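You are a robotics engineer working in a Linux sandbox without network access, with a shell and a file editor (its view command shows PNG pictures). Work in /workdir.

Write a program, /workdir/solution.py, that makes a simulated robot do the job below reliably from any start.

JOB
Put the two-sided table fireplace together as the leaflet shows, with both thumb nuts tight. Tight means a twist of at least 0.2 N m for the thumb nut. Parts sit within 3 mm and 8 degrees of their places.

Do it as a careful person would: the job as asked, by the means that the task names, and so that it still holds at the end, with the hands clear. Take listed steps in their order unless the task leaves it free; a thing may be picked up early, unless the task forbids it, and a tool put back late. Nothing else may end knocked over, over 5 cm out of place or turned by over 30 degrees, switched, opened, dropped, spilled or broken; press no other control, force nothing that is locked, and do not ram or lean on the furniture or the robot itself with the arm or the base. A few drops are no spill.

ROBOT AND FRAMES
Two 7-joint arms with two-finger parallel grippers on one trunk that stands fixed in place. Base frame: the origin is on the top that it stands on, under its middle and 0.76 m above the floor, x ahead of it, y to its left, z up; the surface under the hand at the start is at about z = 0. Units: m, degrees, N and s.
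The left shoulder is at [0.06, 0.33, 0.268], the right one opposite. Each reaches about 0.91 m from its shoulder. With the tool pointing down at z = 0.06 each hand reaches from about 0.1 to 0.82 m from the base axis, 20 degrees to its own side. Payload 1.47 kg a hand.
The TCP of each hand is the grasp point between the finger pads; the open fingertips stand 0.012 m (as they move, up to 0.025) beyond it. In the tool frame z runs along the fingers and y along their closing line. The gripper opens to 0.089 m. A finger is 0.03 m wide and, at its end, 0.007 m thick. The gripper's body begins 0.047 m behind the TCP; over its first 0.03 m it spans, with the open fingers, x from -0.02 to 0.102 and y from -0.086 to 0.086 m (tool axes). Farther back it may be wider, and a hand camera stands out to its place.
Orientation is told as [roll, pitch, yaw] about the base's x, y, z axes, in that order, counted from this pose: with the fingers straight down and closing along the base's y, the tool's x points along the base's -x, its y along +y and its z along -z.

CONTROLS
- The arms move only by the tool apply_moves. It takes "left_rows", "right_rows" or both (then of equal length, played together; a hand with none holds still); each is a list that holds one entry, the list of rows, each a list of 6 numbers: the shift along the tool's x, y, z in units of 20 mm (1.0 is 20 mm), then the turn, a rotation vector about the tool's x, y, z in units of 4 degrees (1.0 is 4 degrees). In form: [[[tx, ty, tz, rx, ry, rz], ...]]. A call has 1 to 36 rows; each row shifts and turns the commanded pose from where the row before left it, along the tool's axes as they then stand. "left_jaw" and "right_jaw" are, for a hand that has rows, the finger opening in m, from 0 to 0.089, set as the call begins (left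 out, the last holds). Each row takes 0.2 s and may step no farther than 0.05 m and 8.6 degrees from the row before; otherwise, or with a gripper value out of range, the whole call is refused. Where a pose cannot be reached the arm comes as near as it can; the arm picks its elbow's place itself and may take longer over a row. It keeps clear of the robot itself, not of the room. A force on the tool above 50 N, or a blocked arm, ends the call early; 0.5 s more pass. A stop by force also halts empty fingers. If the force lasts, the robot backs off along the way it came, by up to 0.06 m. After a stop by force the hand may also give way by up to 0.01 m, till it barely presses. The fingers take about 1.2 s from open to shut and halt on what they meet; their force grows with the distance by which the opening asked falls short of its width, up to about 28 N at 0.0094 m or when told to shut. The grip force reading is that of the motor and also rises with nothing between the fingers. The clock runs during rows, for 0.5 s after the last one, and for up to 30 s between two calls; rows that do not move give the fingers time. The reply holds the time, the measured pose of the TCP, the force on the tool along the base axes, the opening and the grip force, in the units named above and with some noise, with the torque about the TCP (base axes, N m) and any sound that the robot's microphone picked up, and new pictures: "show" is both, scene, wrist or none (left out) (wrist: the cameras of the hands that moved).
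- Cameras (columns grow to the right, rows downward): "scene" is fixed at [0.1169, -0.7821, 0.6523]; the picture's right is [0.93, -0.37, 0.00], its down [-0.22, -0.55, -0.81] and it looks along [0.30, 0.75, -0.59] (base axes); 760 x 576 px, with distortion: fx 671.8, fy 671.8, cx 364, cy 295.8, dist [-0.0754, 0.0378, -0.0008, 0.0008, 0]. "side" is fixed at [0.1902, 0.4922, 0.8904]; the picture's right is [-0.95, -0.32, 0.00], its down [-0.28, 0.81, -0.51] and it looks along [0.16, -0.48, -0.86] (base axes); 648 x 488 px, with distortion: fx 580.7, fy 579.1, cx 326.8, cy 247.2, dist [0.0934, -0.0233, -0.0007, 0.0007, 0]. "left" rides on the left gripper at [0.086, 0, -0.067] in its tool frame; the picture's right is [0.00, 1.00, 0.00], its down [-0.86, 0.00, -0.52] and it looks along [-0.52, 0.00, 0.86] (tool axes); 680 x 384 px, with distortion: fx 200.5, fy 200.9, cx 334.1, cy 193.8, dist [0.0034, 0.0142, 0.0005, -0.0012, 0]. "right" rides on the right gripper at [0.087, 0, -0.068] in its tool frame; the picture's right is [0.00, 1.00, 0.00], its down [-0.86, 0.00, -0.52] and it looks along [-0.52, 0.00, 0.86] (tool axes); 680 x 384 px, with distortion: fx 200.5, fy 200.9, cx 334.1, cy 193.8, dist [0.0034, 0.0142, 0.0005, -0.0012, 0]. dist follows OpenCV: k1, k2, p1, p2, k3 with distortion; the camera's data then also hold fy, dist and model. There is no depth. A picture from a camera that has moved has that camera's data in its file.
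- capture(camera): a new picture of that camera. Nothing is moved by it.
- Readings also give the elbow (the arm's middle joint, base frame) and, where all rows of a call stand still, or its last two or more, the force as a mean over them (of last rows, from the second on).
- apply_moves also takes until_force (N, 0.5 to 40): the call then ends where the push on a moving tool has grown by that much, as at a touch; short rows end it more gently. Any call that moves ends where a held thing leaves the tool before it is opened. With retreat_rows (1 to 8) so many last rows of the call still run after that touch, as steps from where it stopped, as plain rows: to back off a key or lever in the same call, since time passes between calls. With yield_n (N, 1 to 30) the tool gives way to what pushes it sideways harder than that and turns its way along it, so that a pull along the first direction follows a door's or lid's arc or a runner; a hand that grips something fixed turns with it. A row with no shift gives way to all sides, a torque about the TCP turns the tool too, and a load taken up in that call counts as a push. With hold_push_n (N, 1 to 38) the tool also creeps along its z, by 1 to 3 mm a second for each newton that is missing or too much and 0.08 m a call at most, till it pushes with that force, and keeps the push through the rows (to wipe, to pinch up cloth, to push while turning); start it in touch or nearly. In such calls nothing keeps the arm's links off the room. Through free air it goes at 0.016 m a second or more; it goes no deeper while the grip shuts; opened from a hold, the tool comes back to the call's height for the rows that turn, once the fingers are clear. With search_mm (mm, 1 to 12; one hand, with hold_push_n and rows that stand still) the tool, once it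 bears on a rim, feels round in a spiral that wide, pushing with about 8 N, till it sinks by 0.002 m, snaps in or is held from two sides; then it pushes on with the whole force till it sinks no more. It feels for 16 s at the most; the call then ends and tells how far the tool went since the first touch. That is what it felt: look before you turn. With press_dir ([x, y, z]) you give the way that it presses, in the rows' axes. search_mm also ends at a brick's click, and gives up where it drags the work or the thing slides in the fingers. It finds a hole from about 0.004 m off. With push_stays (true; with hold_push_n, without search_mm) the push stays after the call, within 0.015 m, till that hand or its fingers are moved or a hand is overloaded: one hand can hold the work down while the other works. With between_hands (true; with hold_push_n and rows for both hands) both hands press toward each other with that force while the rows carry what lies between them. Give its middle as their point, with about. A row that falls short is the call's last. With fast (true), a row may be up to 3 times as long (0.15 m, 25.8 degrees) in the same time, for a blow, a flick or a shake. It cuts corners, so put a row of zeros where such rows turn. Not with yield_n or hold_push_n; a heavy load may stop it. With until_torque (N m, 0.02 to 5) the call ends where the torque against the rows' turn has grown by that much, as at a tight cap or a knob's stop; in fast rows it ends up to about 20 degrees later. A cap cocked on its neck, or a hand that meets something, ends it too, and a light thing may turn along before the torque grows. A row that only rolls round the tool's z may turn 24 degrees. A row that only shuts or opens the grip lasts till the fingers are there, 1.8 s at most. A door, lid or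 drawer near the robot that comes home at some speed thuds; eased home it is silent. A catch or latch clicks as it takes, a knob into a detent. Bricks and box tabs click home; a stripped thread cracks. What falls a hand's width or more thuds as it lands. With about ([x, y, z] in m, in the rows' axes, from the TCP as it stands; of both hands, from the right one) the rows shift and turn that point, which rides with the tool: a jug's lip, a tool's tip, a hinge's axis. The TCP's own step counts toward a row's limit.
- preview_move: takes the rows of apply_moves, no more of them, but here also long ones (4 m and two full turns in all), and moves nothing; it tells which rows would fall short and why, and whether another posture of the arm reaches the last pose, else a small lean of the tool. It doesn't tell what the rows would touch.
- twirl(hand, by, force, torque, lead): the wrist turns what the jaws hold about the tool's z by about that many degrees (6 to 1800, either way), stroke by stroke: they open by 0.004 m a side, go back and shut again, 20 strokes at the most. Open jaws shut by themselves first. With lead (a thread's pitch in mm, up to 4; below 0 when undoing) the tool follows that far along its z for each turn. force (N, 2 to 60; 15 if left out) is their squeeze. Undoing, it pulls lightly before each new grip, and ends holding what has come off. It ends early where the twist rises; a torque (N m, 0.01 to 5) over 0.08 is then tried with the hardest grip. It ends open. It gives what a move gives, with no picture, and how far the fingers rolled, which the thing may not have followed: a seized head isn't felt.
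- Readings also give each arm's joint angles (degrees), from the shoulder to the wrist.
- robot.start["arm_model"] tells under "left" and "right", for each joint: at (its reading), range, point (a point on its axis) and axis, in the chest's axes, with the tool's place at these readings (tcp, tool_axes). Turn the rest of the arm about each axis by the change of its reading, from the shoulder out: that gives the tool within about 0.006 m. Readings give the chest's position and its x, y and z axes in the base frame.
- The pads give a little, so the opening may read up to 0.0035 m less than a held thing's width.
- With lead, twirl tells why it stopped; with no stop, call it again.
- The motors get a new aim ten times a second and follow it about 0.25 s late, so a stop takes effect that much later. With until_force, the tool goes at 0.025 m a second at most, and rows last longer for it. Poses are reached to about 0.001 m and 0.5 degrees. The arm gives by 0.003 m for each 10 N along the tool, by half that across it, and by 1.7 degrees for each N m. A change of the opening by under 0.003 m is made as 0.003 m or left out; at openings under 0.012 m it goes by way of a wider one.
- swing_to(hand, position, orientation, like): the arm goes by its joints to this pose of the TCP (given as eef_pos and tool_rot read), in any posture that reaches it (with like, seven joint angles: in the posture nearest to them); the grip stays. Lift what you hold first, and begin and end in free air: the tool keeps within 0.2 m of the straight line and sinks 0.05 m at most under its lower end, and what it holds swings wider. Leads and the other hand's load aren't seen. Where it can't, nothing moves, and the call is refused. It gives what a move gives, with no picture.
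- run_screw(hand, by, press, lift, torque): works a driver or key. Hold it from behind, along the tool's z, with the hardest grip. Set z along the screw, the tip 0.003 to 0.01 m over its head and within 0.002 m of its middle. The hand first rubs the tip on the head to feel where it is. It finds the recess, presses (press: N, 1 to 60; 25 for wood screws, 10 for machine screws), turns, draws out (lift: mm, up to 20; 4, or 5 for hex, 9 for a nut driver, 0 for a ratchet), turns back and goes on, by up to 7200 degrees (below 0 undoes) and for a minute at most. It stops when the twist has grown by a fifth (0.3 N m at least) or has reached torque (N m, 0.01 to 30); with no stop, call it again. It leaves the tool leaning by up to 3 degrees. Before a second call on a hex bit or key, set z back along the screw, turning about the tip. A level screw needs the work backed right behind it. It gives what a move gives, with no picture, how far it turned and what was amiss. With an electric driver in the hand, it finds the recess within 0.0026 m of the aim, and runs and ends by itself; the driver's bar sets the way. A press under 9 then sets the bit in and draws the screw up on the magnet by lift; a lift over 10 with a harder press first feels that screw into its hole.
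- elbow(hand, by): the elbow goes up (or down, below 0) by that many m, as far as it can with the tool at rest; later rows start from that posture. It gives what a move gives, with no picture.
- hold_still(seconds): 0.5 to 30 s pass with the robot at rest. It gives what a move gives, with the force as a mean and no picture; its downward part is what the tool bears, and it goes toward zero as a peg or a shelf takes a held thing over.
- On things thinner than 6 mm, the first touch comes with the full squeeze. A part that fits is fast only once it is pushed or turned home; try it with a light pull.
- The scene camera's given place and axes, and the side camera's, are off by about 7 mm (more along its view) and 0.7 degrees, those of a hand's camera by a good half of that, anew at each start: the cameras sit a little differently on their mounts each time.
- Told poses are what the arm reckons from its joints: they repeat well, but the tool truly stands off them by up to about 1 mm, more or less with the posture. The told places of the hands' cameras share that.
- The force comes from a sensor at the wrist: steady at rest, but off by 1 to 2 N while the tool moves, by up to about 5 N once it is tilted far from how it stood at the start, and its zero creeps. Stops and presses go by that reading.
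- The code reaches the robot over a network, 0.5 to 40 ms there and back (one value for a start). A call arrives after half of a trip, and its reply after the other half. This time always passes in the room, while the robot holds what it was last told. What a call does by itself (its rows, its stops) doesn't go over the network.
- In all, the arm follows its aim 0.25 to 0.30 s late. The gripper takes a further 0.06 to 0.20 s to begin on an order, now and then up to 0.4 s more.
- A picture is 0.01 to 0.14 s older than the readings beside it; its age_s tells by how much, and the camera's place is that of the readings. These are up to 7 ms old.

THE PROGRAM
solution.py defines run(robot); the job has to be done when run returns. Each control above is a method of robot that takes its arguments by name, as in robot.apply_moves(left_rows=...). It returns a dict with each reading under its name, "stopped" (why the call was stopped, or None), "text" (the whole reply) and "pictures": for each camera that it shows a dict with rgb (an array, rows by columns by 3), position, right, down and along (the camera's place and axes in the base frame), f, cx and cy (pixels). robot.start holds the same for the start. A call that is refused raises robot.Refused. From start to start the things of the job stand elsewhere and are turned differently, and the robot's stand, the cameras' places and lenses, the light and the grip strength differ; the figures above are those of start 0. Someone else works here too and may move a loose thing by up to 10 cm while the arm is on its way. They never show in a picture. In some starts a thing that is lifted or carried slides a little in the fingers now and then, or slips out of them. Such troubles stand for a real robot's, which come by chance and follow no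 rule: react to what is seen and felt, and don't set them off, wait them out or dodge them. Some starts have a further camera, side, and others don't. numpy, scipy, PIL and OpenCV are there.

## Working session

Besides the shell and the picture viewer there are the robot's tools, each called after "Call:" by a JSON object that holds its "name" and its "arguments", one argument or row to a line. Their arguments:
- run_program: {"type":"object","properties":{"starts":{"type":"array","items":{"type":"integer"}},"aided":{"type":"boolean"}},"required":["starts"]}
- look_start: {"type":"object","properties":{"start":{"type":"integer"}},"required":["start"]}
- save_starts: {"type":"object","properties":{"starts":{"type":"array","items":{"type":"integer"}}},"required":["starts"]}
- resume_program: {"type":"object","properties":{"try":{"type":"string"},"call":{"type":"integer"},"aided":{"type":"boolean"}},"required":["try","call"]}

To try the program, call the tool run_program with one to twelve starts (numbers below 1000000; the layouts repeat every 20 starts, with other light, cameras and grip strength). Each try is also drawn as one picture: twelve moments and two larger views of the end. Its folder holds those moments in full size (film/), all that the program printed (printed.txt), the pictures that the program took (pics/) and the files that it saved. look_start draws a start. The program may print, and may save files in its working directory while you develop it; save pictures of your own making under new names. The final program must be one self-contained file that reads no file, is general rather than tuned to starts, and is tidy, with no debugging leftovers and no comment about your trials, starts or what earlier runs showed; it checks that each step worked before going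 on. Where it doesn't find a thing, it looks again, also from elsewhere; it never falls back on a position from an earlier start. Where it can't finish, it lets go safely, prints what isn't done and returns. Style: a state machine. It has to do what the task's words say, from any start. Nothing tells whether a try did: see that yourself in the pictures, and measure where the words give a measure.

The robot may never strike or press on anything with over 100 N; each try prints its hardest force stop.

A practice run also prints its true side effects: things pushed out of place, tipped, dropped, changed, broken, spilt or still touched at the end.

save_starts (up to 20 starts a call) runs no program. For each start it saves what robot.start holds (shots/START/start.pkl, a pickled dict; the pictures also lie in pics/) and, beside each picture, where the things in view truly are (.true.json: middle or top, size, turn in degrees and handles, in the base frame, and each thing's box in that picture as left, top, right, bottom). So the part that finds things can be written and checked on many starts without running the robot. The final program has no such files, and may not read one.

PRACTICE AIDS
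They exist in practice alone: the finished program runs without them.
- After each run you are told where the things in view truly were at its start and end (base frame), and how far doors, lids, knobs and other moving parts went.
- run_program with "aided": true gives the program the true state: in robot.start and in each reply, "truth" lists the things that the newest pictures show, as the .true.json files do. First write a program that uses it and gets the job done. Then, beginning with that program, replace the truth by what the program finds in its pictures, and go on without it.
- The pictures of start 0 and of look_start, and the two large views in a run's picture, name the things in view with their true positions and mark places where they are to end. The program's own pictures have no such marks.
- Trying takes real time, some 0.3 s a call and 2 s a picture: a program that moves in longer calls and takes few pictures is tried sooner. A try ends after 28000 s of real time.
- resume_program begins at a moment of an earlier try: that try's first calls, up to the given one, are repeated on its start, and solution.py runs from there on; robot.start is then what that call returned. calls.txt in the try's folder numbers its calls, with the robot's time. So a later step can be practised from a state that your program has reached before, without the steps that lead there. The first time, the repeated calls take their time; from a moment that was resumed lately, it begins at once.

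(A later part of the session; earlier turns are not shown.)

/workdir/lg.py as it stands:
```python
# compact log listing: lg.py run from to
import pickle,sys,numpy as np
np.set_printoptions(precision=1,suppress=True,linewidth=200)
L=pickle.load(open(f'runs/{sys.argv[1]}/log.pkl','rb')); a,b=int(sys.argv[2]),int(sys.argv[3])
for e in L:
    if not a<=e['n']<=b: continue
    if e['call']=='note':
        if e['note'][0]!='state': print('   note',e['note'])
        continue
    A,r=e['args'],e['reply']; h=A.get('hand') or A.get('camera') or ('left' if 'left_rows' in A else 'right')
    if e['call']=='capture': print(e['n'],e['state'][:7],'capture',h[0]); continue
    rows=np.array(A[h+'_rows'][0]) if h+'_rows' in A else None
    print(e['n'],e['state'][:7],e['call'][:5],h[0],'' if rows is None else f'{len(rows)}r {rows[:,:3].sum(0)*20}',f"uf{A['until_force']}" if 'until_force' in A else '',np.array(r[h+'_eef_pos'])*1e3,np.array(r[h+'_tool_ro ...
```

```bash
cd /workdir && python3 lg.py 010_start0 455 585 | cut -c1-190
```

```text
455 enter apply r 17r [ 0.1 -0.  10. ] uf1.5 [421.  -35.6 203.6] [  0.   -0.3 179.9] F [ 0.1 -0.6 -3.3] w 36.0 [-0.1 -0.2  5.4] 
456 lower apply r 15r [ 0.1 -0.  15. ] uf2.5 [421.  -35.6 198.9] [  0.1  -0.2 179.9] F [ 0.5  0.  -2.2] w 36.0 [-0.1 -0.1  0.7] the force on the tool changed 
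457 release apply r 1r [0. 0. 0.]  [421.1 -35.6 199. ] [  0.1  -0.2 179.9] F [ 0.1 -0.2  0.1] w 43.6 [-0.1  0.   0.8] 
458 verify apply r 8r [ -0.2   0.  -30. ] uf4 [420.8 -35.9 228.7] [  0.1  -0.2 179.9] F [ 0.3 -0.5 -0.3] w 43.6  
459 verify apply r 1r [ -0.1   0.  -12.5]  [420.5 -35.8 240.5] [  0.1  -0.2 179.9] F [ 0.1 -0.5 -0.1] w 43.6  
460 verify hold_ r   [420.7 -35.7 241. ] [  0.1  -0.2 179.9] F [ 0.2 -0.4 -0.2] w 43.6  
461 verify capture r
   note ('verify', (np.float64(0.7160243749778734), np.float64(1096.5769264677772)), array([ 0. ,  0. ,  0. ,  0. , -0. ,  0.2]))
462 approac swing r   [ 288.4 -259.4  241.5] [  0.   -0.2 -46.2] F [ 0.1 -0.4 -0.2] w 43.6  
463 approac apply r 1r [0. 0. 0.] uf4 [ 289.2 -259.4  241.5] [  0.   -0.1 -46.3] F [ 0.  -0.4 -0.2] w 43.6  
464 approac hold_ r   [ 289.2 -259.4  241.4] [  0.   -0.1 -46.3] F [ 0.2 -0.3 -0.4] w 43.6  
465 approac capture r
466 approac apply r 1r [-0.2  0.4  0. ]  [ 289.2 -259.4  241.4] [  0.   -0.1 -46.3] F [ 0.  -0.3 -0.1] w 37.6  
467 approac apply r 35r [ -0.   -0.  186.1] uf4 [ 289.4 -258.9   56.2] [  0.   -0.1 -46.3] F [ 0.4 -0.6  0.2] w 37.6  
468 approac hold_ r   [ 289.4 -258.9   56.3] [  0.   -0.1 -46.3] F [ 0.3 -0.7 -0.1] w 37.6  
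469 approac capture r
470 recover apply r 1r [0. 0. 0.]  [ 289.4 -258.9   56.3] [  0.   -0.1 -46.3] F [ 0.3 -0.4  0.1] w 33.6  
471 recover apply r 35r [   0.     0.  -186.1] uf12 [ 289.2 -259.   241.2] [  0.1  -0.2 -46.3] F [ 0.4 -0.7 -0.6] w 33.6  
472 survey swing r   [ 381.  -271.8  260.2] [  0.    0.  -90.1] F [-0.1 -0.5 -0.2] w 33.6  
473 survey hold_ r   [ 380.5 -271.9  260.1] [  0.   0. -90.] F [ 0.2 -0.5 -0.2] w 33.6  
474 survey capture r
475 survey swing r   [ 414.8 -295.9  259.4] [  -0.1   -0.1 -180. ] F [ 0.1 -0.3 -0.2] w 33.6  
476 survey hold_ r   [ 414.9 -295.8  259.5] [  -0.1    0.  -179.8] F [ 0.2 -0.2 -0.1] w 33.6  
477 survey capture r
478 survey apply r 1r [ 0.   0.  -6.4]  [ 414.6 -295.7  266.3] [  -0.1    0.  -179.9] F [ 0.1 -0.5 -0.4] w 33.6  
479 survey swing r   [ 290.5 -565.9  420.2] [  0.2   0.1 -90.2] F [ 0.3 -0.5 -0.1] w 33.6  
480 survey swing l   [381.3 201.  260.1] [ 0.   0.  89.9] F [ 0.   0.9 -0.5] w 63.6  
481 survey hold_ r   [ 290.9 -565.7  420.1] [  0.2   0.  -90.2] F [ 0.1 -0.2 -0.1] w 33.6  
482 survey capture l
483 survey swing l   [414.6 223.9 260.2] [  0.2  -0.1 179.9] F [-0.3  0.6 -0.5] w 63.6  
484 survey hold_ r   [ 290.9 -565.7  420.1] [  0.2   0.  -90.2] F [ 0.3 -0.4 -0.3] w 33.6  
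485 survey capture l
486 approac apply l 1r [ 0.   0.  -6.4]  [414.5 224.1 266.4] [  0.2  -0.1 179.9] F [-0.2  0.8 -0.7] w 63.6  
487 approac swing l   [345.7 494.5 419.9] [-0.1  0.1 89.8] F [-0.1  0.6 -0.3] w 63.6  
488 approac swing r   [ 316.2 -353.3  241.3] [  -0.1   -0.1 -120. ] F [-0.1 -0.5 -0.1] w 33.6  
489 approac hold_ r   [ 316.3 -353.4  241.3] [  -0.1    0.  -120. ] F [ 0.2 -0.6 -0.3] w 33.6  
490 approac capture r
491 approac apply r 1r [ 0.7 -0.4  0. ]  [ 316.8 -352.5  241.5] [  -0.1    0.  -120. ] F [ 0.  -0.5 -0.4] w 37.6  
492 approac apply r 35r [ -0.   -0.  186.4] uf4 [ 316.4 -352.3   56. ] [  -0.1    0.  -120. ] F [ 0.  -0.3 -0.2] w 37.6  
493 approac hold_ r   [ 316.2 -352.3   56.1] [  -0.1    0.  -120. ] F [ 0.2 -0.4 -0.4] w 37.6  
494 approac capture r
495 grasp apply r 1r [-0.6 -0.  -0. ]  [ 316.1 -353.3   55.8] [  -0.1    0.  -120. ] F [ 0.2 -0.4 -0.2] w 37.6  
496 grasp apply r 7r [-0.  -0.  19.2] uf3 [ 316.3 -353.2   37.4] [  -0.2    0.  -120. ] F [ 0.  -0.5 -0.1] w 37.6  
497 grasp apply r 1r [0. 0. 0.]  [ 316.3 -353.2   37.4] [  -0.2    0.  -120. ] F [ 0.  -0.4 -0.1] w 25.6  
498 carry apply r 5r [  0.   0. -20.]  [ 315.6 -352.9   57.2] [  -0.2    0.  -120. ] F [-0.2 -0.3 -0.8] w 25.6 [-240.1   23.3 -122.4] 
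499 carry apply r 5r [   0.    0. -193.]  [ 315.9 -352.5  249.8] [  -0.2    0.  -120. ] F [ 0.  -0.6 -0.6] w 25.6 [-239.6   23.1   70.2] 
500 carry swing r   [ 458.9 -181.3  248.8] [  0.    0.  -50.1] F [ 0.  -0.6 -0.7] w 25.6 [-29.6 -52.1  69.1] 
501 align hold_ r   [ 458.8 -181.3  248.4] [  0.    0.  -50.2] F [ 0.  -0.6 -0.5] w 25.6 [-29.6 -52.   68.7] 
502 align capture r
503 align apply r 3r [58.7 -0.9  0. ]  [ 419.8 -137.2  248.8] [  0.    0.  -50.2] F [-0.2 -0.3 -0.5] w 25.6 [-0.3  0.5 70.6] 
504 align apply r 14r [-0.  -0.  53.5] uf4 [ 420.3 -136.5  195.2] [  0.    0.  -50.2] F [-0.1 -0.5 -0.6] w 25.6 [ 0.5  0.3 17. ] 
505 align hold_ r   [ 420.4 -136.5  195.3] [  0.    0.  -50.2] F [ 0.  -0.4 -0.6] w 25.6 [ 0.5  0.2 17.1] 
506 align capture r
507 start_t apply r 1r [-0.4  0.2 -0. ]  [ 420.4 -136.5  195.3] [  0.    0.  -50.2] F [-0.2 -0.5 -0.4] w 25.6 [ 0.5  0.7 18.3] 
508 start_t apply r 29r [ 0.  -0.  17.2] uf2 [ 420.5 -136.4  186.9] [  0.1   0.  -50.2] F [ 0.4  0.1 -0.4] w 25.6 [0.7 0.6 9.9] the force on the tool changed 
509 start_t apply r 27r [ 0.1 -7.1  1.2]  [ 419.6 -135.   187.3] [  0.   -0.2 114.8] F [ 3.4 -2.4 -0.9] w 25.6 [-0.6 -1.5 10.3] 
510 start_t apply r 14r [-0.  0. -4.] uf4 [ 418.1 -133.6  190.6] [  0.1  -0.4 115. ] F [ 0.  -0.7 -0.6] w 25.6 [ 0.3  0.5 13.6] 
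511 start_t apply r 1r [-0.   0.  -1.3] uf4 [ 417.7 -133.5  191.7] [  0.2  -0.4 115. ] F [-0.1 -0.4 -0.5] w 25.6 [ 0.2  0.9 14.7] 
512 start_t apply r 12r [0.3 2.7 0. ]  [ 416.9 -136.   192.4] [   0.1   -0.2 -149.9] F [-0.1 -0.5 -0.6] w 25.6 [ 0.5  1.  15.4] 
513 start_t apply r 13r [1.1 2.2 0. ]  [ 419.9 -136.   192.3] [  0.2  -0.2 -49.9] F [-0.1 -0.6 -0.7] w 25.6 [ 0.9  1.2 15.3] 
514 start_t apply r 22r [ 0. -0. 13.] uf2 [ 420.3 -136.2  186.4] [  0.2  -0.2 -49.9] F [ 2.2 -0.3 -1.9] w 25.6 [0.8 0.8 9.4] the force on the tool changed 
515 start_t apply r 27r [ 0.1 -7.1  1.2]  [ 419.9 -135.3  185.9] [  0.    0.1 114.7] F [ 4.9 -5.9 -1.1] w 25.6 [-0.9 -2.   8.9] 
516 start_t apply r 14r [-0.  0. -4.] uf4 [ 419.9 -135.3  185.9] [  0.    0.1 114.7] F [ 0.8 -0.8 -0.3] w 25.6 [-0.9 -2.   8.9] the force on the tool changed 
517 release apply r 1r [0. 0. 0.]  [ 419.9 -135.3  185.8] [  0.    0.1 114.7] F [ 0.  -0.6 -0.4] w 33.6 [-0.9 -2.   8.8] 
518 tighten apply r 1r [ 3.2 -0.1 -0. ]  [ 421.2 -138.3  185.9] [  0.    0.1 114.7] F [ 0.  -0.5 -0.1] w 33.6  
519 tighten apply r 2r [0.  0.  5.6] uf4 [ 421.1 -138.7  180.1] [  0.1   0.1 114.7] F [ 0.1 -0.6  0. ] w 33.6  
520 tighten twirl r   [ 420.3 -135.9  176.7] [ 0.4  0.9 45.2] F [ 0.1 -0.4 -0.4] w 38.4  
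521 tighten apply r 1r [0.5 0.8 0. ]  [ 420.3 -135.9  176.5] [ 0.1 -0.1 45.1] F [ 0.1 -0.5 -0.4] w 38.4  
522 tighten apply r 1r [ 0.   0.  -3.6] uf4 [ 419.8 -135.9  180.5] [ 0.  -0.1 45.1] F [ 0.2 -0.9 -0.4] w 38.4  
523 tighten twirl r   [ 420.3 -135.4  177.9] [-0.1  0.5 44.9] F [ 0.3 -0.3  0. ] w 38.8  
524 tighten apply r 1r [0.9 0.4 0. ]  [ 420.3 -135.6  177.8] [ 0.1  0.  44.9] F [ 0.2 -0.2 -0.1] w 38.8  
525 tighten apply r 1r [ 0.   0.  -2.4] uf4 [ 419.  -135.1  179.9] [ 0.1  0.1 44.9] F [ 0.3 -0.2 -0.2] w 38.8  
526 tighten twirl r   [ 420.5 -135.2  179. ] [   0.2    0.3 -141.1] F [ 0.3 -0.2 -0.4] w 38.4  the twist at the wrist rose to
527 verify apply r 1r [0. 0. 0.]  [ 420.5 -135.2  179. ] [   0.2    0.3 -141. ] F [ 0.5 -0.6 -0.2] w 25.6  
528 verify apply r 3r [0. 0. 0.]  [ 420.5 -135.2  179. ] [   0.2    0.3 -141.4] F [ 0.3 -0.5  0. ] w 25.6  
529 verify apply r 3r [0. 0. 0.]  [ 420.5 -135.2  179. ] [   0.2    0.3 -142.1] F [ 0.3 -0.4 -0.2] w 26.0  
530 verify apply r 1r [0. 0. 0.]  [ 420.5 -135.2  179. ] [   0.2    0.3 -142.2] F [ 0.2 -0.5 -0.3] w 35.6  
531 verify apply r 8r [  0.2   0.1 -30. ] uf4 [ 420.1 -135.5  209.1] [   0.2    0.3 -142.2] F [ 0.4 -0.2 -0.2] w 35.6  
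532 verify apply r 1r [  0.2   0.1 -32.5]  [ 419.7 -135.3  242.1] [   0.2    0.4 -142.2] F [ 0.4 -0.3 -0.1] w 35.6  
533 verify hold_ r   [ 419.6 -135.5  241.5] [   0.2    0.3 -142.2] F [ 0.2 -0.4 -0.4] w 35.6  
534 verify capture r
   note ('verify', (np.float64(0.822821465897146), np.float64(150.26622388013953)), array([-0., -0., -0., -0., -0.,  0.]))
535 approac swing r   [ 364.4 -216.7  241.3] [  -8.     0.1 -178.9] F [ 0.1 -0.4 -0.1] w 35.6  
536 approac hold_ r   [ 364.5 -216.7  241.3] [  -8.     0.1 -178.9] F [ 0.2 -0.4 -0.3] w 35.6  
537 approac capture r
538 approac apply r 1r [ 1.   0.2 -0. ]  [ 365.6 -217.1  241.1] [  -8.     0.1 -175.8] F [ 0.4 -0.3 -0.1] w 35.6  
539 approac apply r 35r [ -0.   26.  185.1] uf4 [ 365.7 -215.5   54.5] [  -7.9    0.1 -175.8] F [ 0.3 -0.1 -0.2] w 35.6  
540 approac hold_ r   [ 365.5 -215.6   54.2] [  -7.9    0.1 -175.8] F [ 0.4 -0.5 -0.2] w 35.6  
541 approac capture r
542 grasp apply r 1r [-0.9  0.5 -0.1]  [ 365.1 -216.3   54.2] [  -7.9    0.1 -175.8] F [ 0.1 -0.3 -0.1] w 35.6  
543 grasp apply r 7r [-0.   2.7 19.5] uf3 [ 364.6 -215.9   34.5] [  -7.9    0.1 -175.8] F [ 0.3 -0.3 -0.3] w 35.6  
544 grasp apply r 1r [0. 0. 0.]  [ 364.5 -216.1   34.7] [  -7.9    0.1 -175.8] F [-0.1 -0.9  0.7] w 26.4  
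545 carry apply r 5r [  0.   -2.8 -19.8]  [ 364.7 -215.7   54.4] [  -7.9    0.1 -175.8] F [ 0.2 -0.5 -1.1] w 26.0 [-240.3  146.1 -122.4] 
546 carry apply r 5r [   0.   -26.7 -190.2]  [ 364.7 -216.6  246.3] [  -7.9    0.1 -175.8] F [ 0.1 -0.4 -0.9] w 26.0 [-241.2  146.3   69.5] 
547 carry swing r   [471.2  34.8 247.3] [  0.2  -0.1 -30. ] F [ 0.1 -0.3 -0.4] w 26.0 [-45.5 -38.9  70.1] 
548 align hold_ r   [471.3  34.4 247.1] [  0.2   0.  -30.1] F [ 0.3 -0.3 -0.6] w 26.0 [-45.9 -38.8  69.9] 
549 align capture r
550 align apply r 3r [57.6  0.9  0.1]  [421.7  63.7 246.9] [ -0.3   0.4 -30.1] F [ 0.4 -0.4 -0.4] w 26.0 [-0.3  0.3 71.5] 
551 align apply r 14r [-0.4  0.2 54.5] uf4 [421.6  64.  191.9] [ -0.3   0.4 -30.1] F [ 0.5 -0.3 -0.5] w 26.0 [ 0.1  0.3 16.5] 
552 align hold_ r   [421.5  64.  192.1] [ -0.3   0.4 -30.1] F [ 0.5 -0.4 -0.6] w 26.0 [ 0.1  0.4 16.7] 
553 align capture r
554 start_t apply r 1r [-0.8 -0.  -0. ]  [422.3  63.5 192.1] [ -0.3   0.4 -30.1] F [ 0.7 -0.3 -0.6] w 26.0 [ 0.   0.2 16.6] 
555 start_t apply r 27r [-0.1  0.1 15.9] uf2 [422.2  63.3 185.3] [ -0.4   0.4 -30.1] F [ 0.2 -0.5 -0.5] w 26.0 [-0.2  0.4  9.8] the force on the tool changed 
556 start_t apply r 27r [-1.3 -9.3  1.3]  [419.6  65.3 184.9] [ -0.6   0.6 134.5] F [ 4.3  0.3 -1.5] w 26.0 [-1.4 -1.8  9.4] 
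557 start_t apply r 14r [ 0. -0. -4.] uf4 [416.9  67.2 189.1] [ -0.4   0.4 135. ] F [ 0.5 -0.4 -0.9] w 26.0 [ 1.4  0.2 13.6] 
558 start_t apply r 1r [ 0.  -0.  -1.5] uf4 [416.8  67.1 190.9] [ -0.4   0.4 135. ] F [ 0.2 -0.5 -1. ] w 26.0 [ 1.3  0.3 15.4] 
559 start_t apply r 12r [ 1.   3.5 -0. ]  [418.   63.4 190.5] [  -0.3    0.4 -130. ] F [ 0.6 -0.2 -0.6] w 26.0 [ 1.5  0.  15. ] 
560 start_t apply r 13r [ 1.8  4.1 -0. ]  [422.   66.2 190.2] [ -0.2   0.3 -29.9] F [ 0.6 -0.4 -0.7] w 26.0 [ 2.7 -0.5 14.7] 
561 start_t apply r 22r [-0.1  0.1 13. ] uf2 [422.1  66.1 185.3] [ -0.2   0.3 -30.1] F [ 0.6 -0.2  0.2] w 26.0 [ 2.5 -0.6  9.8] the force on the tool changed 
562 start_t apply r 27r [-1.3 -9.3  1.3]  [417.1  69.1 184.9] [ -0.4   0.4 134.6] F [ 0.6 -0.1  0.2] w 25.6 [ 3.1 -0.6  9.4] 
563 start_t apply r 14r [ 0. -0. -4.] uf4 [417.   69.  189.2] [ -0.3   0.4 134.8] F [ 0.5 -0.1 -0.8] w 25.6 [ 3.  -0.5 13.7] 
564 start_t apply r 1r [ 0.  -0.  -1.5] uf4 [417.2  69.  190. ] [ -0.3   0.4 134.8] F [ 0.3 -0.2 -0.8] w 25.6 [ 3.  -0.6 14.5] 
565 start_t apply r 12r [ 1.   3.5 -0. ]  [418.4  65.3 190.5] [  -0.3    0.5 -130.1] F [ 0.3 -0.5 -0.6] w 25.6 [ 3.1 -1.  15. ] 
566 start_t apply r 13r [-0.5  2.1 -0. ]  [421.   64.9 190.4] [ -0.2   0.5 -30. ] F [ 0.5 -0.2 -0.7] w 25.6 [ 1.9  0.9 14.9] 
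567 start_t apply r 22r [-0.1  0.1 13. ] uf2 [420.8  64.3 184.9] [ -0.2   0.5 -30.2] F [ 0.9 -0.4 -0.3] w 25.6 [1.4 1.3 9.4] the force on the tool changed 
568 start_t apply r 27r [-1.3 -9.3  1.3]  [420.5  64.4 184.4] [ -0.3   1.1 134.6] F [ 6.4 -5.8  0.1] w 25.6 [-2.8 -2.3  8.9] 
569 recover apply r 16r [  1.2  -0.3 -60.7] uf12 [417.7  65.  184.6] [  0.2   1.  134.6] F [-2.8 -1.3  0.7] w 25.6 [-1.4  0.4  9.1] the force on the tool changed 
570 recover apply r 1r [-0.4  0.7 -0. ]  [417.7  65.  184.6] [  0.3   0.9 134.6] F [-2.6 -1.1  0.5] w 25.6 [-1.3  0.4  9.1] 
571 recover apply r 16r [  1.2   0.1 -60.5] uf12 [417.8  65.  184.7] [  0.4   0.9 134.6] F [-1.9  0.2 -0.5] w 25.6 [-1.4  0.4  9.2] the force on the tool changed 
572 recover apply r 1r [-0.5  0.3 -0. ]  [417.8  65.1 184.7] [  0.6   1.  134.6] F [-2.6 -0.1 -0.9] w 25.6 [-1.4  0.4  9.2] 
573 recover apply r 16r [  1.2   0.3 -60.4] uf12 [417.9  65.2 184.7] [  0.8   1.  134.6] F [-0.7 -0.2 -0.9] w 25.6 [-1.4  0.4  9.2] the force on the tool changed 
574 recover apply r 1r [-0.2  0.2 -0. ]  [417.9  65.2 184.7] [  0.9   1.  134.6] F [-2.2 -0.4 -0.5] w 25.6 [-1.4  0.4  9.2] 
575 recover apply r 16r [  1.    0.5 -60.4] uf12 [417.8  65.2 184.7] [  0.8   1.  134.6] F [-0.2  0.2 -0.8] w 25.6 [-1.3  0.5  9.2] the force on the tool changed 
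576 recover apply r 1r [-0.2  0.  -0. ]  [417.8  65.2 184.7] [  0.8   1.  134.6] F [ 0.1 -0.1 -0.3] w 25.6 [-1.3  0.5  9.2] 
577 recover apply r 16r [  0.9   0.6 -60.4] uf12 [417.8  65.2 184.7] [  0.9   1.1 134.6] F [ 0.4  0.  -0.8] w 25.6 [-1.4  0.5  9.2] the force on the tool changed 
578 recover apply r 1r [-0.1 -0.1 -0. ]  [417.8  65.2 184.7] [  0.9   1.1 134.6] F [ 0.5 -0.2 -0.4] w 25.6 [-1.4  0.5  9.2] 
579 recover apply r 16r [  0.7   0.6 -60.4] uf12 [417.8  65.2 184.8] [  0.9   1.1 134.6] F [ 0.6  0.  -0.7] w 25.6 [-1.4  0.5  9.3] the force on the tool changed 
580 recover apply r 1r [-0.1 -0.1 -0. ]  [417.9  65.1 184.8] [  1.    0.7 134.6] F [ 0.3 -0.6 -0.4] w 25.6 [-1.4  0.6  9.3] 
581 recover apply r 16r [  0.7   0.8 -60.3] uf12 [417.2  65.2 184.8] [  1.2   0.6 134.7] F [-1.2 -0.6 -0.5] w 25.6 [-1.   1.3  9.3] the force on the tool changed 
582 recover apply r 1r [-0.3  0.3  0. ]  [417.2  65.2 184.8] [  1.2   0.6 134.6] F [-0.7 -0.3 -0.3] w 25.6 [-1.   1.3  9.3] 
583 recover apply r 16r [  0.7   1.1 -60.3] uf12 [417.2  65.2 184.8] [  1.2   0.6 134.6] F [ 0.2 -0.3 -1. ] w 25.6 [-1.   1.3  9.3] the force on the tool changed 
584 recover apply r 1r [-0.1  0.  -0. ]  [417.2  65.2 184.8] [  1.2   0.6 134.6] F [ 0.1 -0.3 -0.5] w 25.6 [-1.   1.3  9.3] 
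585 give_up apply r 4r [  0.2   0.4 -20. ]  [417.5  65.3 205.3] [  1.1   0.6 134.6] F [ 0.5 -0.2  0.2] w 0.0 [-118.4  256.5  172.3] the held thing left the tool; 
```

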